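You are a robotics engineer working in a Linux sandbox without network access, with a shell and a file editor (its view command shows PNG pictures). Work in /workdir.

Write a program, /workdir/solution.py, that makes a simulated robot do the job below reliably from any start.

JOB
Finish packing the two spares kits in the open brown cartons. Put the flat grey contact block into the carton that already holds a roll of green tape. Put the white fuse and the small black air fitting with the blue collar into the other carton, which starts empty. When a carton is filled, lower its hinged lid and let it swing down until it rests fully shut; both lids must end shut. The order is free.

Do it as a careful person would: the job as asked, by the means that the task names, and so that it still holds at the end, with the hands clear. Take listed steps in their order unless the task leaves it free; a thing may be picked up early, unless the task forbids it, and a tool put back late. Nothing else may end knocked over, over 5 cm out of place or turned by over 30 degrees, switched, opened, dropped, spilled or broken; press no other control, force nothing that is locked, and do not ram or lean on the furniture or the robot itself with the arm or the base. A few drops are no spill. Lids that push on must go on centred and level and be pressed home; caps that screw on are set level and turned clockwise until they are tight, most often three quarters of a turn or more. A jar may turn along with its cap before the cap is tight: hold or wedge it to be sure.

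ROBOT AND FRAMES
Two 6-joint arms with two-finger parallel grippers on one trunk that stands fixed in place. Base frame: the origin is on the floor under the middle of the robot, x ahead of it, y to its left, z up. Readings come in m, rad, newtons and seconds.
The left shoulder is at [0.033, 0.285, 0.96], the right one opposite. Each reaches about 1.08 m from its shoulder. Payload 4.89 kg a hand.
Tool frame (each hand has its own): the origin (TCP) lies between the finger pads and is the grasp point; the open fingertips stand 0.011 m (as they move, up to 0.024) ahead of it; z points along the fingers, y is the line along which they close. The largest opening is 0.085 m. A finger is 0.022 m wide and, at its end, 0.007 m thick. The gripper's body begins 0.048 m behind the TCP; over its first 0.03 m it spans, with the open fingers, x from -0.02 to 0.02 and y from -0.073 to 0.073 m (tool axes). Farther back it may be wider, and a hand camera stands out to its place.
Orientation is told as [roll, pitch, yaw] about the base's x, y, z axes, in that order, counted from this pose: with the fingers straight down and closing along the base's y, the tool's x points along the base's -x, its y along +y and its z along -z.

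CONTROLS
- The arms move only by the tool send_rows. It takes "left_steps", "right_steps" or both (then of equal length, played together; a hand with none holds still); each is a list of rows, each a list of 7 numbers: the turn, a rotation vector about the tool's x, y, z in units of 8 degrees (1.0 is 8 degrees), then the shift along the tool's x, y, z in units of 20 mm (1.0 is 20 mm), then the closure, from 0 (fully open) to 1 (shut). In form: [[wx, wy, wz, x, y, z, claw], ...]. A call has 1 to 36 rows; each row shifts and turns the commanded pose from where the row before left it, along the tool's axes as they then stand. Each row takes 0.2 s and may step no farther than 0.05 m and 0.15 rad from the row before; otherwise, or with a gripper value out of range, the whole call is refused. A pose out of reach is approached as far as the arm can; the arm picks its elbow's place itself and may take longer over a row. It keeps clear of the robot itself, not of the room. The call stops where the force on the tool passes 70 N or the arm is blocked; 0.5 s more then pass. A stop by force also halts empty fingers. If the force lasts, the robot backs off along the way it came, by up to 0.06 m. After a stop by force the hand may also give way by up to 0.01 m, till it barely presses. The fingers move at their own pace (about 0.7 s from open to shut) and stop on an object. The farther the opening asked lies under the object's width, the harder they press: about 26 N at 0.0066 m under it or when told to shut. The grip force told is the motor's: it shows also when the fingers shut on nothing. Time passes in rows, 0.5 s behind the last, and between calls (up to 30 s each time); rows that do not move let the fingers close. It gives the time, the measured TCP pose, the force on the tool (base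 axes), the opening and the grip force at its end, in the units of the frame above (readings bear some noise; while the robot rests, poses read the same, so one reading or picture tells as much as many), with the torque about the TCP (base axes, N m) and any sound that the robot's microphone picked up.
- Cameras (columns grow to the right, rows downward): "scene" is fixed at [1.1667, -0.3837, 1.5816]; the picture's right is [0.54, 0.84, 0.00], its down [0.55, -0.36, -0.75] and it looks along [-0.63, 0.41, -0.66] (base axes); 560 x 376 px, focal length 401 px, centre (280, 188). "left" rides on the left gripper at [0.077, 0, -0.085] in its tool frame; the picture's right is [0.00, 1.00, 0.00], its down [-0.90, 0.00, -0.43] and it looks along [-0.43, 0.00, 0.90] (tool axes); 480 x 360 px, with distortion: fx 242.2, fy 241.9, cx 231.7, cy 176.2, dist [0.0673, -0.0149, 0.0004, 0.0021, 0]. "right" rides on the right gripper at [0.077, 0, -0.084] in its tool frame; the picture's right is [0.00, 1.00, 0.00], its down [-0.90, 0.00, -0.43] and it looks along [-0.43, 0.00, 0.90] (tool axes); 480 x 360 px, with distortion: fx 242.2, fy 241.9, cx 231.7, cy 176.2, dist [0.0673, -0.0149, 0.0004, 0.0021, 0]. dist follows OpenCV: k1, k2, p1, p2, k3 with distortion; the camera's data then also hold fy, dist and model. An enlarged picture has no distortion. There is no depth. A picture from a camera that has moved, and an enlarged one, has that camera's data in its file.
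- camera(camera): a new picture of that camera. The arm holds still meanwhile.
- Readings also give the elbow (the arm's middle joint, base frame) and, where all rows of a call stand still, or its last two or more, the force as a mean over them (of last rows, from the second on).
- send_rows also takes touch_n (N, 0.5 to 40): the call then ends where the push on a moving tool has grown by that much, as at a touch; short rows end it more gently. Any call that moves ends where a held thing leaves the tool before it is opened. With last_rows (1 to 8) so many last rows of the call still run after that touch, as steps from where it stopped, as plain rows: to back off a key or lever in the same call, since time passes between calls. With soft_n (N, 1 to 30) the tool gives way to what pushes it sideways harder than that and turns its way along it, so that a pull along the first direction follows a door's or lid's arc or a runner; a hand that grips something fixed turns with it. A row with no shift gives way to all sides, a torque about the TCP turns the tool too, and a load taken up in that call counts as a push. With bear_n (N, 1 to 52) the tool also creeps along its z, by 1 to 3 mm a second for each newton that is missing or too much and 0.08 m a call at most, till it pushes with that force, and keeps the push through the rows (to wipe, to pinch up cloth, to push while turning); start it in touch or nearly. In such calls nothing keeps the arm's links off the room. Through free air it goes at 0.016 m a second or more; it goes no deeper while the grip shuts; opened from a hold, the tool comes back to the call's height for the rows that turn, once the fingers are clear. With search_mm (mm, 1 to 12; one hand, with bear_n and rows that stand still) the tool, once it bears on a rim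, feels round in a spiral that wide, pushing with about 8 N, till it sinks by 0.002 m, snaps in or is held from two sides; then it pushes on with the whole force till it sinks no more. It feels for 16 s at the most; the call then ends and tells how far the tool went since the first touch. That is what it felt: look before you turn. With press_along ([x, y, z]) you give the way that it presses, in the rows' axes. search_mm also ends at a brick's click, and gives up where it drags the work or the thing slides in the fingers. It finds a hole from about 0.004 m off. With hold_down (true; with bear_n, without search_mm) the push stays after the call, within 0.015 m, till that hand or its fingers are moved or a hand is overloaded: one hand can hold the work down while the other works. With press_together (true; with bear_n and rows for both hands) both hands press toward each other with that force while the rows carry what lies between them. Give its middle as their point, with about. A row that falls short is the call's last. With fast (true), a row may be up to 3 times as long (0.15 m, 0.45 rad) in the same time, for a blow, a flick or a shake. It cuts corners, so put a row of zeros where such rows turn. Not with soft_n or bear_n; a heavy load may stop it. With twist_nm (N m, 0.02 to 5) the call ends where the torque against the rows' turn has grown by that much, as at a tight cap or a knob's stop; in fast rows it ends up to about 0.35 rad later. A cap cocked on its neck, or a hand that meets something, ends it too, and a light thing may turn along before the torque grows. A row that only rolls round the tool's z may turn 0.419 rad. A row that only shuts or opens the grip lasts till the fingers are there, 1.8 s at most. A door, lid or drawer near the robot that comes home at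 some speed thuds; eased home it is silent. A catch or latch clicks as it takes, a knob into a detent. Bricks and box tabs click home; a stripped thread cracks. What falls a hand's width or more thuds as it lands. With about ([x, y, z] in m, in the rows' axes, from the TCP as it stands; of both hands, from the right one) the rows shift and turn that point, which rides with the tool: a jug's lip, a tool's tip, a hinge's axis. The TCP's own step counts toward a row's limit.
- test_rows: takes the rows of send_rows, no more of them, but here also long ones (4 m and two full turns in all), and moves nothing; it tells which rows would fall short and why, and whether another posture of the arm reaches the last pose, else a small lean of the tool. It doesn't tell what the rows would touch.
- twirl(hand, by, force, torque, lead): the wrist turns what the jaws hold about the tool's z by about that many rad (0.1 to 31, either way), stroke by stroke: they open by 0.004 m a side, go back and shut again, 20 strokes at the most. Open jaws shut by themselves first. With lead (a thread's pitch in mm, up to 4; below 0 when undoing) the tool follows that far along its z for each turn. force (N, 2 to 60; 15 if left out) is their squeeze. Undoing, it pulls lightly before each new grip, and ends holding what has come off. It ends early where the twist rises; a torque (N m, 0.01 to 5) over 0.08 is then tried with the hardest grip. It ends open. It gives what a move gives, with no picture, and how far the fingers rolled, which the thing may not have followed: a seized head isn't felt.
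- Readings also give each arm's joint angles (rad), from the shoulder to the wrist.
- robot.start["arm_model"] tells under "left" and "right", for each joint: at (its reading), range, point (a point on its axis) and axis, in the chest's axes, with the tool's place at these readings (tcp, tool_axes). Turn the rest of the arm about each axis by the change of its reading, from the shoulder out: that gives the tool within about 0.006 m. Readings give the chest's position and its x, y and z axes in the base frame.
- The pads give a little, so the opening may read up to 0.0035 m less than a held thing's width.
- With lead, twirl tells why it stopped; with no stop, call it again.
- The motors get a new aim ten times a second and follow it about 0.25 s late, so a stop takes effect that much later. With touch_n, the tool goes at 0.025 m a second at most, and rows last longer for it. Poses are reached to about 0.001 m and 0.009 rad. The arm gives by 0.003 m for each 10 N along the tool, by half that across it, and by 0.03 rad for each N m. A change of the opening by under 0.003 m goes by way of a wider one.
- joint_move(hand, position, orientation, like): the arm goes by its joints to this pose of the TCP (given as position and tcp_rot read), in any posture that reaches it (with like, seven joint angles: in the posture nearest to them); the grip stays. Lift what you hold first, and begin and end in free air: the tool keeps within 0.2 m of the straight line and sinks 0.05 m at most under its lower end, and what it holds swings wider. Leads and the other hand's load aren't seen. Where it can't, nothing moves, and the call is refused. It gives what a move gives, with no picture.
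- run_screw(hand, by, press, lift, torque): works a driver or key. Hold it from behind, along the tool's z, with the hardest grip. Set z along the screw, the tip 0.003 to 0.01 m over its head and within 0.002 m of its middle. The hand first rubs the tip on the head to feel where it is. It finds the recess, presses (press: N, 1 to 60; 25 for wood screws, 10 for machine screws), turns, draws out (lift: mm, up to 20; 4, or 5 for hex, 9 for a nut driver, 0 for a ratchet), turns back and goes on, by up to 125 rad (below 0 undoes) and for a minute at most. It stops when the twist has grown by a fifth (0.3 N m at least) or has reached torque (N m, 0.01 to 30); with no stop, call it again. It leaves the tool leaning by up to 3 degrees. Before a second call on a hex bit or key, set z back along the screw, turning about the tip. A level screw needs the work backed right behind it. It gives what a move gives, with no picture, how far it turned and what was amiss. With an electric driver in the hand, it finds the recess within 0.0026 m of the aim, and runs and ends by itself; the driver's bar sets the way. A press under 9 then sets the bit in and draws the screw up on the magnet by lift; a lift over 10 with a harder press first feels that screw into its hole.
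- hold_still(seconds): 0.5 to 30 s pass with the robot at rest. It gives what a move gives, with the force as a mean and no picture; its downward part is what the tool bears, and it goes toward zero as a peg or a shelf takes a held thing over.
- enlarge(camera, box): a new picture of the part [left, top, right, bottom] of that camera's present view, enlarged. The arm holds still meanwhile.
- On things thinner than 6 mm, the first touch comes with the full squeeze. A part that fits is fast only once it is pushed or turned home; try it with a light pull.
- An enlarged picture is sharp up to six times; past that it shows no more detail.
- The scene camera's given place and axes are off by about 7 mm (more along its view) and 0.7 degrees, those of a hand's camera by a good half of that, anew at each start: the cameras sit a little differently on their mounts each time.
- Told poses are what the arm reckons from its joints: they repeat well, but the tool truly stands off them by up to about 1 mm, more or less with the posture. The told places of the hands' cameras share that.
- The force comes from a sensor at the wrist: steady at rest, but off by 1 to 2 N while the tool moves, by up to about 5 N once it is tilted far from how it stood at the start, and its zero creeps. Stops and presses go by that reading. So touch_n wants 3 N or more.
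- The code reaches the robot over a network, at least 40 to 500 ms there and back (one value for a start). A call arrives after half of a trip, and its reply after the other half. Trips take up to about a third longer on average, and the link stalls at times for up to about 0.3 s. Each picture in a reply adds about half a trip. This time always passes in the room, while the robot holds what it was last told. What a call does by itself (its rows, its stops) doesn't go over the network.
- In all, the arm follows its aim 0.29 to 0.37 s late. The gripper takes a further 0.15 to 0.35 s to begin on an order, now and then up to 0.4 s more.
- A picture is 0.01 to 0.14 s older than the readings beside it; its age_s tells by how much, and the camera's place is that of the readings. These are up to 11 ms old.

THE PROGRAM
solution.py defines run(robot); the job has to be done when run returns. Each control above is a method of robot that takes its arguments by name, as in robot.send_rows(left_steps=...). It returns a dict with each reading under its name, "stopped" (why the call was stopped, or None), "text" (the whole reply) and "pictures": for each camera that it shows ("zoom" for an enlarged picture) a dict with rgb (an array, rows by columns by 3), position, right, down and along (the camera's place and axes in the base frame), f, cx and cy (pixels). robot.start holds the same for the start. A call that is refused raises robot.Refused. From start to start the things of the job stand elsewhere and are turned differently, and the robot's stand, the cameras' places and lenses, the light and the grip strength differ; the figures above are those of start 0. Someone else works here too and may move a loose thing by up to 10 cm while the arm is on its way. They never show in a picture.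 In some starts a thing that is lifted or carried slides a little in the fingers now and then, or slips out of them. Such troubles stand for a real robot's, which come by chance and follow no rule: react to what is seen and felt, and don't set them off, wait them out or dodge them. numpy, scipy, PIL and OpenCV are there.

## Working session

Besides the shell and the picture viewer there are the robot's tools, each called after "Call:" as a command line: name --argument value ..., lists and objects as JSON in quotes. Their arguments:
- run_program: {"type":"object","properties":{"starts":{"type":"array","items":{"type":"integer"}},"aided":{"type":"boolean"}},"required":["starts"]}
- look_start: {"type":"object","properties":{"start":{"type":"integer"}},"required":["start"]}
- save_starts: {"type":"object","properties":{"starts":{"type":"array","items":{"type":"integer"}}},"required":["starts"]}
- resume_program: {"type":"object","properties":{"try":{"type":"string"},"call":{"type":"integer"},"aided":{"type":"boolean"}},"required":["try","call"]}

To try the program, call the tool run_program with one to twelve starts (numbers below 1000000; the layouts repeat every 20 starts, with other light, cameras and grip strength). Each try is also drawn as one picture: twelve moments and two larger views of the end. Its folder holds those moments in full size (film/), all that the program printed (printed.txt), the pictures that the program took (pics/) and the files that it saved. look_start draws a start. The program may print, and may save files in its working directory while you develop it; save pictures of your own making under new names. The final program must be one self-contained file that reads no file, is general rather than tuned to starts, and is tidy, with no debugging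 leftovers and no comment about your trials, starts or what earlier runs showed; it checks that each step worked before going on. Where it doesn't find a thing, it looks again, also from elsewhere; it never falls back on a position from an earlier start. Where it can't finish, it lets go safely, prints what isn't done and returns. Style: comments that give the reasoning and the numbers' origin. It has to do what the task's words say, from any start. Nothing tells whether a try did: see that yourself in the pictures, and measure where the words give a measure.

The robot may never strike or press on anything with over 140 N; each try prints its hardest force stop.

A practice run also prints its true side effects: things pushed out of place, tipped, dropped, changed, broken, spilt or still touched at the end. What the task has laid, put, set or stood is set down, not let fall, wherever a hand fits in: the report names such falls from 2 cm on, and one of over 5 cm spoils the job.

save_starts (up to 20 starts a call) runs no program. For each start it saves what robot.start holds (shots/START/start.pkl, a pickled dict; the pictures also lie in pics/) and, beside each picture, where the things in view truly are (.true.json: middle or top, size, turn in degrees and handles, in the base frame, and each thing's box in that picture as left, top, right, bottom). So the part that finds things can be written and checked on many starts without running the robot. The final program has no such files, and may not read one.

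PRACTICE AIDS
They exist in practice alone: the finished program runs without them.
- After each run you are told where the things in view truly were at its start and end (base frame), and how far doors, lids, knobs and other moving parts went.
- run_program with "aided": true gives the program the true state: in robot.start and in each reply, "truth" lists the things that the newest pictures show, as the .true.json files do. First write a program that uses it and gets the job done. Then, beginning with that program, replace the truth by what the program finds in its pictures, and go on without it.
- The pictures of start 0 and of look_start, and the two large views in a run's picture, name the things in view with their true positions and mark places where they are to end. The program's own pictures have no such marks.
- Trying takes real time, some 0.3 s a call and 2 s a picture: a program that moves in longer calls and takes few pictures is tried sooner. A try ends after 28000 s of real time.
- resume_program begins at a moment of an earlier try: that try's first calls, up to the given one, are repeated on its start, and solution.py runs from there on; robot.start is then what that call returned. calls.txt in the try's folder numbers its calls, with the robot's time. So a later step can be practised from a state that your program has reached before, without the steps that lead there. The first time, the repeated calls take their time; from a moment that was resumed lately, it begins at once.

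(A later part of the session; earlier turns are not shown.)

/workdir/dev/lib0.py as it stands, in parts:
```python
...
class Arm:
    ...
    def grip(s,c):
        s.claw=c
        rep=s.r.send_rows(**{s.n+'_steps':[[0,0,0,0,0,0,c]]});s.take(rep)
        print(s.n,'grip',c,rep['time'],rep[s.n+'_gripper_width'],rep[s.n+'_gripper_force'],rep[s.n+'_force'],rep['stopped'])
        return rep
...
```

View /workdir/dev/v.png

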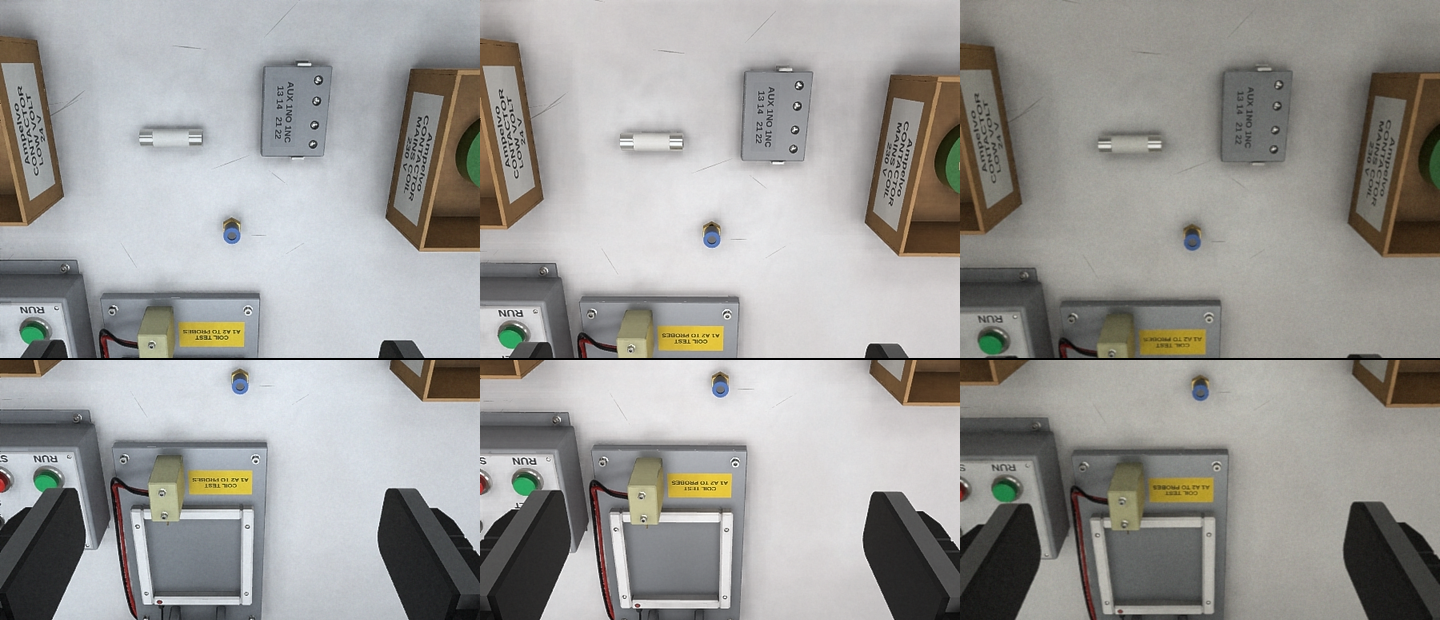

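```bash
cd /workdir; cat > dev/a_head.py <<'EOF'
"""Pack two spares kits: three parts go into two cartons, then both lids are shut.

Lengths are in m and angles in rad, in the base frame, unless a comment says otherwise.
"""
import itertools
from dataclasses import dataclass, replace

import cv2
import numpy as np
from scipy import ndimage
from scipy.spatial.transform import Rotation

deg = np.radians
UP = np.array([0.0, 0.0, 1.0])

# Sizes of the things of the job.
CARTON = np.array([0.124, 0.160, 0.076])  # outside: along the hinge, toward the hinge, high
WALL, FLOOR = 0.004, 0.003
LID = np.array([0.124, 0.166, 0.003])     # along the hinge, from the hinge, thick
HINGE = np.array([0.0, 0.080, 0.077])     # from the middle of the carton's underside
TAPE = np.array([0.062, 0.062, 0.019])
# Along the part, across it, high. The block's 76 mm include its two clips.
SIZES = {"contact block": np.array([0.076, 0.052, 0.016]),
         "air fitting": np.array([0.018, 0.018, 0.022]),
         "fuse": np.array([0.051, 0.014, 0.014])}
BLOCK_BODY = 0.066

# Only the first guess for a bench's height: the cartons' size in the pictures
# gives the real one, and the fingertips feel for it before each grip.
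USUAL_BENCH = 0.80
MAX_OPENING = 0.085


# ---------------------------------------------------------------- geometry

def turn(axis, angle):
    return Rotation.from_euler(axis, angle).as_matrix()


def wrap(angle, period=2 * np.pi):
    return (angle + period / 2) % period - period / 2


CORNERS = np.array(list(itertools.product((-0.5, 0.5), repeat=3)))


@dataclass
class Box:
    centre: np.ndarray
    axes: np.ndarray
    size: np.ndarray

    def corners(self):
        return self.centre + (CORNERS * self.size) @ self.axes.T

    def distance(self, points):
        """Distance of points from the box, below zero inside it."""
        beyond = np.abs((points - self.centre) @ self.axes) - self.size / 2
        return np.linalg.norm(np.maximum(beyond, 0), axis=-1) + np.minimum(beyond.max(axis=-1), 0)


def standing_box(foot, yaw, size):
    return Box(foot + UP * size[2] / 2, turn("z", yaw), size)


@dataclass
class Carton:
    """Its own axes: x along the hinge, y toward the hinge, z up."""
    foot: np.ndarray   # middle of the underside
    yaw: float
    lid: float         # 0 is shut

    def point(self, local):
        return self.foot + np.asarray(local) @ turn("z", self.yaw).T

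    def body(self):
        return standing_box(self.foot, self.yaw, CARTON)

    def lid_axes(self, angle):
        """Columns: along the hinge, from the free edge to the hinge, out of the lid's back."""
        return turn("z", self.yaw) @ turn("x", -angle)

    def lid_box(self):
        axes = self.lid_axes(self.lid)
        return Box(self.point(HINGE) + axes @ [0, -LID[1] / 2, LID[2] / 2], axes, LID)

    def wall_distance(self, points):
        """Distance from the four walls; the hollow is taken as open at both ends."""
        hollow = Box(self.foot, turn("z", self.yaw), np.append(CARTON[:2] - 2 * WALL, 9.0))
        return np.maximum(self.body().distance(points), -hollow.distance(points))


def tip_ahead(opening):
    """How far the fingertips stand ahead of the TCP.

    Each finger swings on a 57.5 mm link; that gives the stated 11 mm open and 24 mm shut.
    """
    return np.sqrt(0.0575 ** 2 - (opening / 2 - 0.0055) ** 2) - 0.033


def finger_outline(opening):
    """Corner points of one finger's outer side, tip first (tool frame, x and y > 0).

    Taken from pictures of the gripper in profile, at three openings.
    """
    half, tip = opening / 2, tip_ahead(opening)
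    return np.array([[0.011, half, tip], [0.011, half + 0.007, tip], [0.011, half + 0.014, tip - 0.010],
                     [0.015, half + 0.015, tip - 0.040], [0.012, half + 0.034, tip - 0.048],
                     [0.020, 0.065 + 0.09 * opening, tip - 0.092], [0.020, 0.060, tip - 0.100]])

EOF
cat > dev/b_vision.py <<'EOF'

# ---------------------------------------------------------------- pictures

class View:
    """A picture with its camera. Colours are scaled so that the lit bench reads (1, 1, 1)."""

    def __init__(self, picture):
        self.origin = np.array(picture["position"], float)
        self.axes = np.array([picture["right"], picture["down"], picture["along"]], float)
        self.focal = np.array([picture["f"], picture.get("fy", picture["f"])])
        self.centre = np.array([picture["cx"], picture["cy"]]) - 0.5  # as an array index
        self.dist = picture.get("dist")
        rgb = np.asarray(picture["rgb"], np.float32)
        self.shape = rgb.shape[:2]
        # The white bench is the brightest large thing in view; clipped pixels tell no colour.
        usable = rgb[rgb.max(axis=2) < 253]
        level = usable.min(axis=1)
        self.rgb = rgb / np.median(usable[level >= np.percentile(level, 88)], axis=0)
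        self.hidden = np.zeros(self.shape, bool)  # behind the camera's own fingers

    def project(self, points):
        seen = (np.asarray(points) - self.origin) @ self.axes.T
        flat = seen[..., :2] / np.maximum(seen[..., 2:], 0.01)
        if self.dist is not None:
            k1, k2, p1, p2, k3 = self.dist
            x, y = np.moveaxis(np.clip(flat, -1.2, 1.2), -1, 0)  # the series fails beyond the picture
            r2 = x * x + y * y
            radial = r2 * (k1 + r2 * (k2 + r2 * k3))
            flat = flat + np.stack([x * radial + 2 * p1 * x * y + p2 * (r2 + 2 * x * x),
                                    y * radial + 2 * p2 * x * y + p1 * (r2 + 2 * y * y)], axis=-1)
        return flat * self.focal + self.centre

    def on_level(self, pixel, height):
        """Where the ray of a pixel meets a level plane, with the distortion left out."""
        ray = np.append((pixel - self.centre) / self.focal, 1.0) @ self.axes
        return self.origin + ray * (height - self.origin[2]) / min(ray[2], -1e-3)

    def cover(self, solids, grow=0):
        """Mask of the pixels that convex solids, given by their corners, cover."""
        mask = np.zeros(self.shape, np.uint8)
        for corners in solids:
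            pixels = np.clip(self.project(corners), -4000, 4000).round().astype(np.int32)
            cv2.fillConvexPoly(mask, cv2.convexHull(pixels), 1)
        if grow:
            mask = cv2.dilate(mask, np.ones((2 * grow + 1,) * 2, np.uint8))
        return mask > 0


def pick_up(image, pixels, outside=0.0):
    """The image's values at a 2-D array of pixel places."""
    return cv2.remap(image.astype(np.float32, copy=False), pixels.astype(np.float32), None,
                     cv2.INTER_LINEAR, borderValue=(outside,) * 3)


def colour_masks(rgb):
    """Card, tape and collar by their channel ratios, which shade leaves alone.

    As log(r/g), log(g/b): card is about (0.35, 0.5), tape (-0.7, 0.6), the collar (-0.6, -0.6).
    """
    r, g, b = np.moveaxis(np.log(rgb + 0.02), -1, 0)
    return {"brown": (r - g > 0.17) & (r - g < 0.75) & (g - b > 0.2) & (rgb[..., 0] > 0.12),
            "green": (g - r > 0.25) & (g - b > 0.2) & (rgb[..., 1] > 0.12),
            "blue": (b - r > 0.5) & (b - g > 0.2) & (rgb[..., 2] > 0.2)}


def fit_outline(view, signal, solids, values, spread, reaches):
    """Move a model until its outline lies where the signal falls off.

    solids(values) gives the corners of the model's boxes; spread is how far each value may be
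    off; reaches are the search lengths in pixels, one round each. Returns the values and the
    share of the outline in view that lies on an edge.
    """
    values, spread = np.array(values, float), np.array(spread, float)
    signal = cv2.GaussianBlur(signal.astype(np.float32), (0, 0), 0.8)
    along = np.linspace(0.08, 0.92, 14)[:, None]
    share = 0.0
    for reach in reaches:
        boxes = np.array(solids(values))
        hulls = [cv2.convexHull(view.project(box).astype(np.float32), returnPoints=False)[:, 0] for box in boxes]
        which, first, second = np.array([(k, a, b) for k, hull in enumerate(hulls)
                                         for a, b in zip(hull, np.roll(hull, -1))]).T

        def outline(boxes):
            return view.project(boxes[which, first][:, None] * (1 - along) + boxes[which, second][:, None] * along)

        pixels = outline(boxes)
        tangent = np.gradient(pixels, axis=1).reshape(-1, 2)
        length = np.linalg.norm(tangent, axis=1, keepdims=True)
        normal = tangent[:, ::-1] * [1, -1] / np.maximum(length, 1e-6)
        pixels = pixels.reshape(-1, 2)
        steps = np.arange(-reach - 1, reach + 1.1, 0.5)
        across = pixels[:, None] + steps[:, None] * normal[:, None]
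        inner = pick_up(view.cover(boxes), (pixels + 3 * normal)[None])[0] > 0.5
        usable = ~inner & (length[:, 0] > 0.4) & (pick_up(view.hidden, across, 1.0).max(axis=1) < 0.5)
        fall = -np.gradient(pick_up(signal, across), 0.5, axis=1)
        # Of two like edges the nearer one counts; the middle of its slope gives the place.
        peak = np.argmax(fall * (1 - 0.4 * (steps / steps[-1]) ** 2), axis=1)
        top = fall[np.arange(len(fall)), peak]
        slope = np.maximum(fall - top[:, None] / 2, 0) * (np.abs(steps - steps[peak][:, None]) < 2.1)
        offset = slope @ steps / (slope.sum(axis=1) + 1e-9)
        found = usable & (top > 0.04)
        if found.sum() < 20:
            return values, 0.0
        gain = np.stack([((outline(np.array(solids(values + change))).reshape(-1, 2) - pixels) * normal).sum(axis=1)
                         for change in np.diag(spread / 100)], axis=1)[found] * 100
        move = np.zeros(len(values))
        for width in np.geomspace(reach, max(0.7, reach / 5), 6):  # strays count less and less
            weight = 1 / (1 + ((offset[found] - gain @ move) / width) ** 2) ** 2
            move = np.linalg.solve((gain.T * weight) @ gain + np.eye(len(values)), (gain.T * weight) @ offset[found])
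        values += move * spread
        share = np.sum(np.abs(offset[found] - gain @ move) < 1.5) / usable.sum()
    return values, share


def camera_offset(view, tcp, axes, opening):
    """How far the hand camera sits off its told place (tool frame), by where it sees the fingertips."""
    def tips(offset):
        return [Box(tcp + axes @ ([0, side * (opening / 2 + 0.0035), tip_ahead(opening) - 0.011] - offset),
                    axes, np.array([0.022, 0.007, 0.022])).corners() for side in (-1, 1)]
    dark = -np.clip(view.rgb.mean(axis=2), 0.3, 1.0)  # the pads' own shades lie under 0.3
    return fit_outline(view, dark, tips, [0, 0, 0], [0.003] * 3, (14, 10, 6, 3, 3))


def carton_solids(carton):
    return [carton.body().corners(), carton.lid_box().corners()]


def rough_cartons(view, bench):
    """Open cartons among the brown patches of a view, to about 1 cm; the best match first."""
    brown = cv2.morphologyEx(colour_masks(cv2.blur(view.rgb, (3, 3)))["brown"].astype(np.uint8),
                             cv2.MORPH_CLOSE, np.ones((5, 5), np.uint8))
    labels, count = ndimage.label(ndimage.binary_fill_holes(brown))  # labels and contents are holes
    found = []
    for label in range(1, count + 1):
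        patch = (labels == label) & ~view.hidden
        if patch.sum() < 600:
            continue
        middle = view.on_level(np.array(ndimage.center_of_mass(patch))[::-1], bench + CARTON[2])
        if not 0.25 < middle[0] < 1.1 or abs(middle[1]) > 0.8:  # out of both arms' reach
            continue

        def as_carton(values):
            return Carton(np.array([values[0], values[1], bench]), values[2], values[3])

        def overlap(values):
            model = view.cover(carton_solids(as_carton(values))) & ~view.hidden
            return np.count_nonzero(model & patch) / np.count_nonzero(model | patch)

        # An open lid leans back a little and draws the patch's middle some 4 cm toward the hinge.
        seeds = [np.array([middle[0] + 0.04 * np.sin(yaw), middle[1] - 0.04 * np.cos(yaw), yaw, deg(110)])
                 for yaw in deg(np.arange(0, 360, 30))]
        climbs = [climb(overlap, seed, [0.02, 0.02, 0.15, 0.1], 2) for seed in seeds]
        score, values = climb(overlap, max(climbs, key=lambda c: c[0])[1], [0.005, 0.005, 0.04, 0.04], 2)
        if score > 0.7:
            found.append((score, as_carton(values)))
    return [carton for _, carton in sorted(found, key=lambda f: -f[0])]


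def climb(score, values, steps, rounds):
    """Step each value up or down while the score rises; halve the steps each round."""
    best = score(values)
    for shrink in 0.5 ** np.arange(rounds):
        moves = np.vstack([np.diag(steps), -np.diag(steps)]) * shrink
        for _ in range(8):
            before = best
            for move in moves:
                trial = score(values + move)
                if trial > best:
                    best, values = trial, values + move
            if best == before:
                break
    return best, values


def fit_carton(view, guess):
    """The carton near a guess, to about 1 mm, and the share of its outline that matches."""
    def as_carton(values):
        return Carton(values[:3], values[3], values[4])
    # Red less blue is zero on all greys, lit or shaded, and 0.2 to 0.45 on card.
    warmth = np.clip(view.rgb[..., 0] - view.rgb[..., 2], 0, 0.35) * 2
    values, share = fit_outline(view, warmth, lambda values: carton_solids(as_carton(values)),
                                [*guess.foot, guess.yaw, guess.lid], [0.01, 0.01, 0.004, 0.05, 0.05],
                                (24, 18, 12, 8, 5, 3, 3))
    return as_carton(values), share

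EOF
cat > dev/tv.py <<'EOF'
import pickle,json,time,sys
exec(open('dev/a_head.py').read()+open('dev/b_vision.py').read())
DOWN=np.diag([-1.,1.,-1.])
def truth(i):
    T={}
    for c in ['scene','left','right']:
        for t in json.load(open(f'shots/{i}/pics/000_{c}.true.json'))['things']: T.setdefault(t['name'],t)
    return T
def tcart(T):
    return [Carton(np.array(T[n]['top'])-[0,0,.003],deg(T[n]['yaw']),deg(T[n+' lid']['now'])) for n in('mains coil carton','low volt carton') if n in T]
def cerr(c,T):
    t=min(tcart(T),key=lambda t:np.linalg.norm(t.foot-c.foot))
    return np.round([*(c.foot-t.foot)*1e3,np.degrees(wrap(c.yaw-t.yaw)),np.degrees(c.lid-t.lid)],1)
def hide(v,p,R,w):
    o=finger_outline(w);S=[]
    for sy in(-1,1):
        for pts in(np.vstack([o[:4],[[.015,w/2,o[3,2]]]]),np.vstack([o[3:],[[.02,w/2,o[3,2]+.003],[.02,0.0,-.07]]])):
            S.append(p+np.vstack([pts*[1,sy,1],pts*[-1,sy,1]])@R.T)
    v.hidden=v.cover(S,3)
EOF
cat > dev/t1.py <<'EOF'
exec(open('dev/tv.py').read())
np.set_printoptions(suppress=True,linewidth=200)
offs=[]
for i in range(20):
    s=pickle.load(open(f'shots/{i}/start.pkl','rb'));T=truth(i)
    t0=time.time();cs=rough_cartons(View(s['pictures']['scene']),0.8);t1=time.time()-t0
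    out=[str(i),'%.1fs'%t1]+[str(cerr(c,T).round().astype(int)) for c in cs]
    for a in('left','right'):
        v=View(s['pictures'][a]);p=np.array(s[a+'_position']);R=Rotation.from_euler('xyz',s[a+'_tcp_rot']).as_matrix()@DOWN
        o,sh=camera_offset(v,p,R,s[a+'_gripper_width']);offs.append(o)
        v.origin=v.origin+R@o;hide(v,p,R,.085)
        g=min(cs,key=lambda c:abs(c.foot[1]-p[1]));c,s2=fit_carton(v,g)
        out+=['|',str((o*1e3).round(1)),'%.2f'%sh,str(cerr(c,T)),'%.2f'%s2]
    print(' '.join(out))
print(np.mean(offs,0)*1e3,np.std(offs,0)*1e3)
EOF
python3 dev/t1.py
```

```text
0 0.4s [5 8 0 1 0] [16 22  0 -1 -8] | [-1.7  0.8  5.7] 0.40 [ 1.  -4.8 -3.5 -0.  -0. ] 1.00 | [-1.9  1.8 12.2] 0.41 [ 0.8  1.3 -5.   0.5 -0.4] 1.00
1 0.4s [-4 -8  0 -2 -3] [-12 -15   0   1  -6] | [-0.7  1.9  1.5] 0.39 [-0.2  2.3 -8.  -0.1 -1.8] 0.99 | [-0.3 -6.   3.7] 0.43 [ 6.  -3.2 -6.3 -0.1  0. ] 1.00
2 0.3s [-15  -3   0  -1  -2] [-12 -10   0   1   0] | [-0.5  2.1  5.6] 0.37 [ 0.2  1.  -3.3 -0.3 -0.6] 1.00 | [ 2.  -2.4 -5.2] 0.40 [ 3.   1.2 -0.3 -0.3 -0.4] 1.00
3 0.3s [ 2 -6  0  1 -2] [ 14 -10   0  -2  -7] | [2.5 1.5 2.9] 0.39 [-0.   3.1 -1.3 -0.9 -2.5] 1.00 | [7.8 4.6 1.8] 0.42 [ 3.2 -2.1 -1.4  0.4 -0.5] 1.00
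4 0.3s [ 4 -3  0  0 -3] [ 8 -5  0  4 -7] | [-0.9  0.2  9.3] 0.43 [ 4.9  1.5 -2.7  0.5 -0.2] 1.00 | [1.7 1.9 0.8] 0.45 [ 1.9 -2.7 -3.5  0.5 -1.1] 1.00
5 0.2s [ 6 18  0 -2 -3] [ 3  8  0  2 -8] | [ 2.1 -1.7 -1.7] 0.48 [-2.   0.4 -0.7 -0.3 -0.7] 1.00 | [-1.2  2.   2.6] 0.43 [ 0.7  0.9 -2.5  0.2 -0.6] 1.00
6 0.3s [-5 -3  0  1 -8] [ 0  6  0  0 -3] | [-5.  -0.7  5.2] 0.35 [-1.8  1.5 -1.8 -0.3 -1. ] 1.00 | [ 1.2 -1.7 -5.5] 0.48 [ 1.6 -3.6 -2.6  0.1 -0.8] 1.00
7 0.3s [-1 -3  0 -1 -3] [ 3 -4  0  1 -6] | [ 0.9 -1.4  5.2] 0.42 [ 2.1 -1.5 -3.  -0.4 -0.6] 1.00 | [-0.8  1.3  8.2] 0.40 [-0.3  0.7 -4.5  0.  -0.2] 1.00
8 0.3s [  0 -10   0   0   0] [  3 -13   0   0  -3] | [ 3.2  2.1 -1.7] 0.45 [ 0.3 -1.7 -1.3  0.  -0.1] 1.00 | [-4.1  0.8  9.7] 0.42 [ 1.   2.4 -2.9  0.3 -0.2] 1.00
9 0.3s [-19  -2   0  -2  -2] [-7 -6  0  1  0] | [ 2.1 -0.6  4. ] 0.42 [-0.5  0.4 -8.7 -0.4  0.5] 0.94 | [ 1.5 -5.6  0.9] 0.46 [ 1.9 -0.3 -1.4  0.7  0.6] 1.00
10 0.2s [16  3  0 -2 -3] [13  3  0  2 -7] | [ 4.7 -1.   6.2] 0.40 [ 6.8  0.5 -4.3  0.1 -0.2] 1.00 | [-0.3  1.2  6.9] 0.42 [ 4.8  2.4 -4.9  0.4  1.9] 1.00
11 0.3s [ 6 -5  0  2 -2] [-1  5  0  0  0] | [ 6.  -2.1 -1.4] 0.30 [-1.   1.  -4.2 -0.3 -0.6] 1.00 | [ 1.  -1.1  3.8] 0.38 [ 0.6  0.2 -3.3  0.4 -0. ] 1.00
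12 0.2s [-21  11   0   0  -3] [-26  -1   0   4  -3] | [-1.3 -0.9  0.1] 0.29 [-0.8 -1.7 -1.6  0.3  0.2] 1.00 | [-3.4 -1.3 -2.8] 0.40 [-1.3 -2.4 -3.   0.2 -0.7] 1.00
13 0.3s [-3  2  0  2 -3] [-3 17  0  0 -5] | [-3.1  1.7  1.8] 0.42 [ 0.   2.4 -6.  -0.5 -0.3] 1.00 | [-4.6 -2.8  9. ] 0.35 [ 1.6  4.1 -5.6 -0.1  0.5] 1.00
14 0.2s [ -7 -20   0   3   0] [ -7 -12   0  -1   0] | [-0.8  3.   9.4] 0.36 [-3.9  1.5 -5.7 -0.2 -0.2] 0.93 | [ 1.2 -5.6  0.7] 0.46 [-0.6 -4.1 -5.3  0.5 -0.2] 1.00
15 0.4s [-31  -9   0   0  -3] [-28   9   0  -1  -6] | [ 8.9 -1.8 -5.3] 0.37 [ 4.6  3.9 -6.4  0.4 -0.6] 1.00 | [-0.1 -2.1  5.8] 0.39 [-1.6  0.6 -0.7  0.  -1.1] 1.00
16 0.4s [-12  10   0  -1  -5] [-12   1   0   4  -3] | [-1.4 -1.1  6.8] 0.42 [ 2.   2.5 -3.5 -0.  -0.2] 1.00 | [-2.4 -4.7  7.8] 0.36 [ 5.1 -1.5 -1.4  0.7 -1.1] 1.00
17 0.4s [ 38 -19   0  -1   0] [34 -1  0 16 44] | [3.1 2.6 3.4] 0.33 [-0.  -1.4 -0.8 -0.  43.1] 0.62 | [ 0.3 -1.5  7.2] 0.40 [ 2.9  0.1 -3.5  0.2  0.2] 0.99
18 0.3s [ 0 -4  0  1 -2] [  2  16   0   0 -15] | [-1.2  1.1  3.1] 0.47 [ 9.9 -1.3 -9.5  0.6 -0.2] 0.97 | [-1.5 -1.9  4.5] 0.36 [ 1.9 -1.7 -3.4  0.  -2.4] 1.00
19 0.3s [-3 17  0 -1 -2] [-11   2   0   0  -3] | [ 4.9  2.2 -1.6] 0.40 [ 1.4 -0.3 -7.4  0.5 -1.3] 1.00 | [3.3 2.9 5.5] 0.42 [ 4.2  2.2 -4.9  0.1  1.3] 1.00
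[ 0.52890436 -0.30956895  3.39411703] [3.07571856 2.4939122  4.31651088]
```

```bash
cd /workdir; cat > dev/t2.py <<'EOF'
exec(open('dev/tv.py').read())
np.set_printoptions(suppress=True,linewidth=200)
ims=[]
for r in ['005_start2','006_start7','006_start4']:
    L=pickle.load(open(f'runs/{r}/log.pkl','rb'))
    for l in L:
        if l['tag'] in('fingers','over','carton','topfull fuse','topfull contact block'):
            v=View(l['pic']);o,sh=camera_offset(v,l['p'],l['R'],l['w']);print(r,l['arm'],l['tag'],(o*1e3).round(1),round(sh,2))
            if l['tag']=='fingers' and l['arm']=='left':
                im=cv2.resize((255*(l['pic']['rgb']/255)**.6).astype('u1'),None,fx=4,fy=4,interpolation=cv2.INTER_CUBIC)
                for side in(-1,1):
                    c=Box(l['p']+l['R']@([0,side*(l['w']/2+.0035),tip_ahead(l['w'])-.011]-o),l['R'],np.array([.022,.007,.022])).corners()
                    px=((v.project(c)+.5)*4).astype(np.int32)
                    cv2.polylines(im,[cv2.convexHull(px)],True,(255,0,0),1)
                ims.append(np.hstack([im[480:1000,0:400],im[480:1000,1420:1820]]))
cv2.imwrite('dev/v.png',np.hstack(ims[:2])[...,::-1])
EOF
python3 dev/t2.py | sort -k1,2 -s | awk '{k=$1" "$2; if(k!=p){printf "\n%s:",k;p=k}; sub(/^[^[]*/,""); printf " %s",$0}'
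```

```text
005_start2 left: [-0.6  1.7  5.5] 0.4 [-1.1  1.9  5.9] 0.4 [-1.5  1.9  6.4] 0.33 [-0.9  2.2  6. ] 0.35
005_start2 right: [ 1.8 -2.6 -2.1] 0.38 [ 1.9 -2.7 -1.7] 0.39 [ 1.4 -2.7 -1.6] 0.33 [ 2.7 -2.6 -2.6] 0.42
006_start4 left: [-0.8 -0.2  8.9] 0.45 [-0.9 -0.4  9.9] 0.42 [-1.  -0.2  9.5] 0.31 [-1.1  0.5 10.4] 0.35 [-0.2 -0.3  9.1] 0.39
006_start4 right: [1.9 2.  0.8] 0.46 [1.7 1.7 0.8] 0.46 [1.3 2.  1.2] 0.3 [1.8 1.9 0.4] 0.38
006_start7 left: [ 1.3 -1.1  5.2] 0.4 [ 0.4 -0.9  5.7] 0.39 [ 0.7 -1.4  6.5] 0.32 [ 0.3 -1.2  5.4] 0.35
006_start7 right: [-0.5  1.8  7.8] 0.38 [0.1 1.6 7.3] 0.41 [-0.3  1.8  7.6] 0.39 [-1.   1.9  8. ] 0.4
```

View /workdir/dev/v.png

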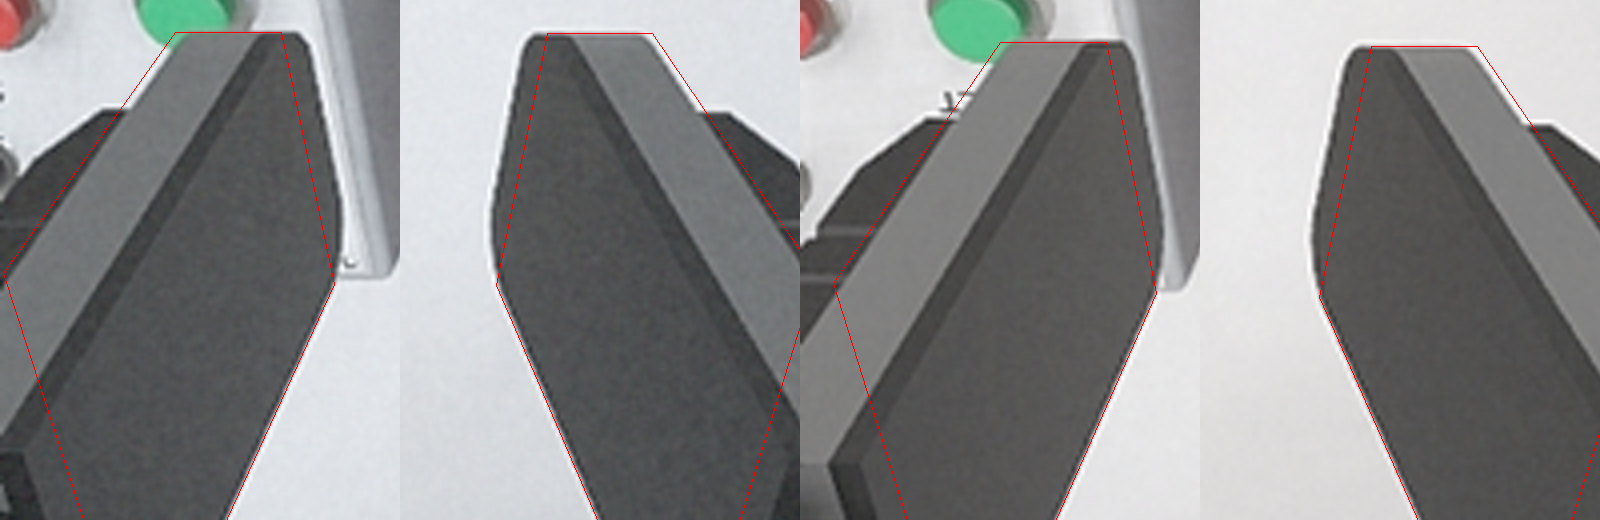

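```bash
cd /workdir && ls -la . dev runs && cat dev/a_head.py && cat dev/b_vision.py
```

```text
.:
total 36
drwxr-xr-x  7 agent agent 4096 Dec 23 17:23 .
drwxr-xr-x 22 root  root  4096 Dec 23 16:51 ..
drwxr-xr-x  2 agent agent 4096 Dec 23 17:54 dev
drwxr-xr-x  2 agent agent 4096 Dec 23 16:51 pics
drwxr-xr-x  8 agent agent 4096 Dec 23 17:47 runs
drwxr-xr-x 22 agent agent 4096 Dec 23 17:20 shots
-rw-r--r--  1 agent agent 6397 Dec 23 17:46 solution.py
drwxr-xr-x  3 agent agent 4096 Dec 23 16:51 start0

dev:
total 15532
drwxr-xr-x 2 agent agent    4096 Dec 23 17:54 .
drwxr-xr-x 7 agent agent    4096 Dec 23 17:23 ..
-rw-r--r-- 1 agent agent    3865 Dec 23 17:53 a_head.py
-rw-r--r-- 1 agent agent    9615 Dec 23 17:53 b_vision.py
-rw-r--r-- 1 agent agent     872 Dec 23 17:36 gv.py
-rw-r--r-- 1 agent agent    1806 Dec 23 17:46 lib0.py
-rw-r--r-- 1 agent agent    4591 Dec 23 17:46 lib1.py
-rw-r--r-- 1 agent agent 2272477 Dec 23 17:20 m_left_0.png
-rw-r--r-- 1 agent agent 2119973 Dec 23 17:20 m_left_10.png
-rw-r--r-- 1 agent agent 2242218 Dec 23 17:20 m_right_0.png
-rw-r--r-- 1 agent agent 2262326 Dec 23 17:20 m_right_10.png
-rw-r--r-- 1 agent agent 3063989 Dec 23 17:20 m_scene_0.png
-rw-r--r-- 1 agent agent 3077760 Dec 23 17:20 m_scene_10.png
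-rw-r--r-- 1 agent agent    2682 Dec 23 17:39 plan0.py
-rw-r--r-- 1 agent agent     828 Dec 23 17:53 t1.py
-rw-r--r-- 1 agent agent    1048 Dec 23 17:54 t2.py
-rw-r--r-- 1 agent agent     929 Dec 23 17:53 tv.py
-rw-r--r-- 1 agent agent  792729 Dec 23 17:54 v.png

runs:
total 32
drwxr-xr-x 8 agent agent 4096 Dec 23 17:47 .
drwxr-xr-x 7 agent agent 4096 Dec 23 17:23 ..
drwxr-xr-x 4 agent agent 4096 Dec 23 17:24 002_start0
drwxr-xr-x 4 agent agent 4096 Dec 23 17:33 003_start0
drwxr-xr-x 4 agent agent 4096 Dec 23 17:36 004_start0
drwxr-xr-x 4 agent agent 4096 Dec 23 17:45 005_start2
drwxr-xr-x 4 agent agent 4096 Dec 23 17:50 006_start4
drwxr-xr-x 4 agent agent 4096 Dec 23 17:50 006_start7
"""Pack two spares kits: three parts go into two cartons, then both lids are shut.

Lengths are in m and angles in rad, in the base frame, unless a comment says otherwise.
"""
import itertools
from dataclasses import dataclass, replace

import cv2
import numpy as np
from scipy import ndimage
from scipy.spatial.transform import Rotation

deg = np.radians
UP = np.array([0.0, 0.0, 1.0])

# Sizes of the things of the job.
CARTON = np.array([0.124, 0.160, 0.076])  # outside: along the hinge, toward the hinge, high
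WALL, FLOOR = 0.004, 0.003
LID = np.array([0.124, 0.166, 0.003])     # along the hinge, from the hinge, thick
HINGE = np.array([0.0, 0.080, 0.077])     # from the middle of the carton's underside
TAPE = np.array([0.062, 0.062, 0.019])
# Along the part, across it, high. The block's 76 mm include its two clips.
SIZES = {"contact block": np.array([0.076, 0.052, 0.016]),
         "air fitting": np.array([0.018, 0.018, 0.022]),
         "fuse": np.array([0.051, 0.014, 0.014])}
BLOCK_BODY = 0.066

# Only the first guess for a bench's height: the cartons' size in the pictures
# gives the real one, and the fingertips feel for it before each grip.
USUAL_BENCH = 0.80
MAX_OPENING = 0.085


# ---------------------------------------------------------------- geometry

def turn(axis, angle):
    return Rotation.from_euler(axis, angle).as_matrix()


def wrap(angle, period=2 * np.pi):
    return (angle + period / 2) % period - period / 2


CORNERS = np.array(list(itertools.product((-0.5, 0.5), repeat=3)))


@dataclass
class Box:
    centre: np.ndarray
    axes: np.ndarray
    size: np.ndarray

    def corners(self):
        return self.centre + (CORNERS * self.size) @ self.axes.T

    def distance(self, points):
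        """Distance of points from the box, below zero inside it."""
        beyond = np.abs((points - self.centre) @ self.axes) - self.size / 2
        return np.linalg.norm(np.maximum(beyond, 0), axis=-1) + np.minimum(beyond.max(axis=-1), 0)


def standing_box(foot, yaw, size):
    return Box(foot + UP * size[2] / 2, turn("z", yaw), size)


@dataclass
class Carton:
    """Its own axes: x along the hinge, y toward the hinge, z up."""
    foot: np.ndarray   # middle of the underside
    yaw: float
    lid: float         # 0 is shut

    def point(self, local):
        return self.foot + np.asarray(local) @ turn("z", self.yaw).T

    def body(self):
        return standing_box(self.foot, self.yaw, CARTON)

    def lid_axes(self, angle):
        """Columns: along the hinge, from the free edge to the hinge, out of the lid's back."""
        return turn("z", self.yaw) @ turn("x", -angle)

    def lid_box(self):
        axes = self.lid_axes(self.lid)
        return Box(self.point(HINGE) + axes @ [0, -LID[1] / 2, LID[2] / 2], axes, LID)

    def wall_distance(self, points):
        """Distance from the four walls; the hollow is taken as open at both ends."""
        hollow = Box(self.foot, turn("z", self.yaw), np.append(CARTON[:2] - 2 * WALL, 9.0))
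        return np.maximum(self.body().distance(points), -hollow.distance(points))


def tip_ahead(opening):
    """How far the fingertips stand ahead of the TCP.

    Each finger swings on a 57.5 mm link; that gives the stated 11 mm open and 24 mm shut.
    """
    return np.sqrt(0.0575 ** 2 - (opening / 2 - 0.0055) ** 2) - 0.033


def finger_outline(opening):
    """Corner points of one finger's outer side, tip first (tool frame, x and y > 0).

    Taken from pictures of the gripper in profile, at three openings.
    """
    half, tip = opening / 2, tip_ahead(opening)
    return np.array([[0.011, half, tip], [0.011, half + 0.007, tip], [0.011, half + 0.014, tip - 0.010],
                     [0.015, half + 0.015, tip - 0.040], [0.012, half + 0.034, tip - 0.048],
                     [0.020, 0.065 + 0.09 * opening, tip - 0.092], [0.020, 0.060, tip - 0.100]])


# ---------------------------------------------------------------- pictures

class View:
    """A picture with its camera. Colours are scaled so that the lit bench reads (1, 1, 1)."""

    def __init__(self, picture):
        self.origin = np.array(picture["position"], float)
        self.axes = np.array([picture["right"], picture["down"], picture["along"]], float)
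        self.focal = np.array([picture["f"], picture.get("fy", picture["f"])])
        self.centre = np.array([picture["cx"], picture["cy"]]) - 0.5  # as an array index
        self.dist = picture.get("dist")
        rgb = np.asarray(picture["rgb"], np.float32)
        self.shape = rgb.shape[:2]
        # The white bench is the brightest large thing in view; clipped pixels tell no colour.
        usable = rgb[rgb.max(axis=2) < 253]
        level = usable.min(axis=1)
        self.rgb = rgb / np.median(usable[level >= np.percentile(level, 88)], axis=0)
        self.hidden = np.zeros(self.shape, bool)  # behind the camera's own fingers

    def project(self, points):
        seen = (np.asarray(points) - self.origin) @ self.axes.T
        flat = seen[..., :2] / np.maximum(seen[..., 2:], 0.01)
        if self.dist is not None:
            k1, k2, p1, p2, k3 = self.dist
            x, y = np.moveaxis(np.clip(flat, -1.2, 1.2), -1, 0)  # the series fails beyond the picture
            r2 = x * x + y * y
            radial = r2 * (k1 + r2 * (k2 + r2 * k3))
            flat = flat + np.stack([x * radial + 2 * p1 * x * y + p2 * (r2 + 2 * x * x),
                                    y * radial + 2 * p2 * x * y + p1 * (r2 + 2 * y * y)], axis=-1)
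        return flat * self.focal + self.centre

    def on_level(self, pixel, height):
        """Where the ray of a pixel meets a level plane, with the distortion left out."""
        ray = np.append((pixel - self.centre) / self.focal, 1.0) @ self.axes
        return self.origin + ray * (height - self.origin[2]) / min(ray[2], -1e-3)

    def cover(self, solids, grow=0):
        """Mask of the pixels that convex solids, given by their corners, cover."""
        mask = np.zeros(self.shape, np.uint8)
        for corners in solids:
            pixels = np.clip(self.project(corners), -4000, 4000).round().astype(np.int32)
            cv2.fillConvexPoly(mask, cv2.convexHull(pixels), 1)
        if grow:
            mask = cv2.dilate(mask, np.ones((2 * grow + 1,) * 2, np.uint8))
        return mask > 0


def pick_up(image, pixels, outside=0.0):
    """The image's values at a 2-D array of pixel places."""
    return cv2.remap(image.astype(np.float32, copy=False), pixels.astype(np.float32), None,
                     cv2.INTER_LINEAR, borderValue=(outside,) * 3)


def colour_masks(rgb):
    """Card, tape and collar by their channel ratios, which shade leaves alone.

    As log(r/g), log(g/b): card is about (0.35, 0.5), tape (-0.7, 0.6), the collar (-0.6, -0.6).
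    """
    r, g, b = np.moveaxis(np.log(rgb + 0.02), -1, 0)
    return {"brown": (r - g > 0.17) & (r - g < 0.75) & (g - b > 0.2) & (rgb[..., 0] > 0.12),
            "green": (g - r > 0.25) & (g - b > 0.2) & (rgb[..., 1] > 0.12),
            "blue": (b - r > 0.5) & (b - g > 0.2) & (rgb[..., 2] > 0.2)}


def fit_outline(view, signal, solids, values, spread, reaches):
    """Move a model until its outline lies where the signal falls off.

    solids(values) gives the corners of the model's boxes; spread is how far each value may be
    off; reaches are the search lengths in pixels, one round each. Returns the values and the
    share of the outline in view that lies on an edge.
    """
    values, spread = np.array(values, float), np.array(spread, float)
    signal = cv2.GaussianBlur(signal.astype(np.float32), (0, 0), 0.8)
    along = np.linspace(0.08, 0.92, 14)[:, None]
    share = 0.0
    for reach in reaches:
        boxes = np.array(solids(values))
        hulls = [cv2.convexHull(view.project(box).astype(np.float32), returnPoints=False)[:, 0] for box in boxes]
        which, first, second = np.array([(k, a, b) for k, hull in enumerate(hulls)
                                         for a, b in zip(hull, np.roll(hull, -1))]).T

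        def outline(boxes):
            return view.project(boxes[which, first][:, None] * (1 - along) + boxes[which, second][:, None] * along)

        pixels = outline(boxes)
        tangent = np.gradient(pixels, axis=1).reshape(-1, 2)
        length = np.linalg.norm(tangent, axis=1, keepdims=True)
        normal = tangent[:, ::-1] * [1, -1] / np.maximum(length, 1e-6)
        pixels = pixels.reshape(-1, 2)
        steps = np.arange(-reach - 1, reach + 1.1, 0.5)
        across = pixels[:, None] + steps[:, None] * normal[:, None]
        inner = pick_up(view.cover(boxes), (pixels + 3 * normal)[None])[0] > 0.5
        usable = ~inner & (length[:, 0] > 0.4) & (pick_up(view.hidden, across, 1.0).max(axis=1) < 0.5)
        fall = -np.gradient(pick_up(signal, across), 0.5, axis=1)
        # Of two like edges the nearer one counts; the middle of its slope gives the place.
        peak = np.argmax(fall * (1 - 0.4 * (steps / steps[-1]) ** 2), axis=1)
        top = fall[np.arange(len(fall)), peak]
        slope = np.maximum(fall - top[:, None] / 2, 0) * (np.abs(steps - steps[peak][:, None]) < 2.1)
        offset = slope @ steps / (slope.sum(axis=1) + 1e-9)
        found = usable & (top > 0.04)
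        if found.sum() < 20:
            return values, 0.0
        gain = np.stack([((outline(np.array(solids(values + change))).reshape(-1, 2) - pixels) * normal).sum(axis=1)
                         for change in np.diag(spread / 100)], axis=1)[found] * 100
        move = np.zeros(len(values))
        for width in np.geomspace(reach, max(0.7, reach / 5), 6):  # strays count less and less
            weight = 1 / (1 + ((offset[found] - gain @ move) / width) ** 2) ** 2
            move = np.linalg.solve((gain.T * weight) @ gain + np.eye(len(values)), (gain.T * weight) @ offset[found])
        values += move * spread
        share = np.sum(np.abs(offset[found] - gain @ move) < 1.5) / usable.sum()
    return values, share


def camera_offset(view, tcp, axes, opening):
    """How far the hand camera sits off its told place (tool frame), by where it sees the fingertips."""
    def tips(offset):
        return [Box(tcp + axes @ ([0, side * (opening / 2 + 0.0035), tip_ahead(opening) - 0.011] - offset),
                    axes, np.array([0.022, 0.007, 0.022])).corners() for side in (-1, 1)]
    dark = -np.clip(view.rgb.mean(axis=2), 0.3, 1.0)  # the pads' own shades lie under 0.3
    return fit_outline(view, dark, tips, [0, 0, 0], [0.003] * 3, (14, 10, 6, 3, 3))


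def carton_solids(carton):
    return [carton.body().corners(), carton.lid_box().corners()]


def rough_cartons(view, bench):
    """Open cartons among the brown patches of a view, to about 1 cm; the best match first."""
    brown = cv2.morphologyEx(colour_masks(cv2.blur(view.rgb, (3, 3)))["brown"].astype(np.uint8),
                             cv2.MORPH_CLOSE, np.ones((5, 5), np.uint8))
    labels, count = ndimage.label(ndimage.binary_fill_holes(brown))  # labels and contents are holes
    found = []
    for label in range(1, count + 1):
        patch = (labels == label) & ~view.hidden
        if patch.sum() < 600:
            continue
        middle = view.on_level(np.array(ndimage.center_of_mass(patch))[::-1], bench + CARTON[2])
        if not 0.25 < middle[0] < 1.1 or abs(middle[1]) > 0.8:  # out of both arms' reach
            continue

        def as_carton(values):
            return Carton(np.array([values[0], values[1], bench]), values[2], values[3])

        def overlap(values):
            model = view.cover(carton_solids(as_carton(values))) & ~view.hidden
            return np.count_nonzero(model & patch) / np.count_nonzero(model | patch)

        # An open lid leans back a little and draws the patch's middle some 4 cm toward the hinge.
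        seeds = [np.array([middle[0] + 0.04 * np.sin(yaw), middle[1] - 0.04 * np.cos(yaw), yaw, deg(110)])
                 for yaw in deg(np.arange(0, 360, 30))]
        climbs = [climb(overlap, seed, [0.02, 0.02, 0.15, 0.1], 2) for seed in seeds]
        score, values = climb(overlap, max(climbs, key=lambda c: c[0])[1], [0.005, 0.005, 0.04, 0.04], 2)
        if score > 0.7:
            found.append((score, as_carton(values)))
    return [carton for _, carton in sorted(found, key=lambda f: -f[0])]


def climb(score, values, steps, rounds):
    """Step each value up or down while the score rises; halve the steps each round."""
    best = score(values)
    for shrink in 0.5 ** np.arange(rounds):
        moves = np.vstack([np.diag(steps), -np.diag(steps)]) * shrink
        for _ in range(8):
            before = best
            for move in moves:
                trial = score(values + move)
                if trial > best:
                    best, values = trial, values + move
            if best == before:
                break
    return best, values


def fit_carton(view, guess):
    """The carton near a guess, to about 1 mm, and the share of its outline that matches."""
    def as_carton(values):
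        return Carton(values[:3], values[3], values[4])
    # Red less blue is zero on all greys, lit or shaded, and 0.2 to 0.45 on card.
    warmth = np.clip(view.rgb[..., 0] - view.rgb[..., 2], 0, 0.35) * 2
    values, share = fit_outline(view, warmth, lambda values: carton_solids(as_carton(values)),
                                [*guess.foot, guess.yaw, guess.lid], [0.01, 0.01, 0.004, 0.05, 0.05],
                                (24, 18, 12, 8, 5, 3, 3))
    return as_carton(values), share
```

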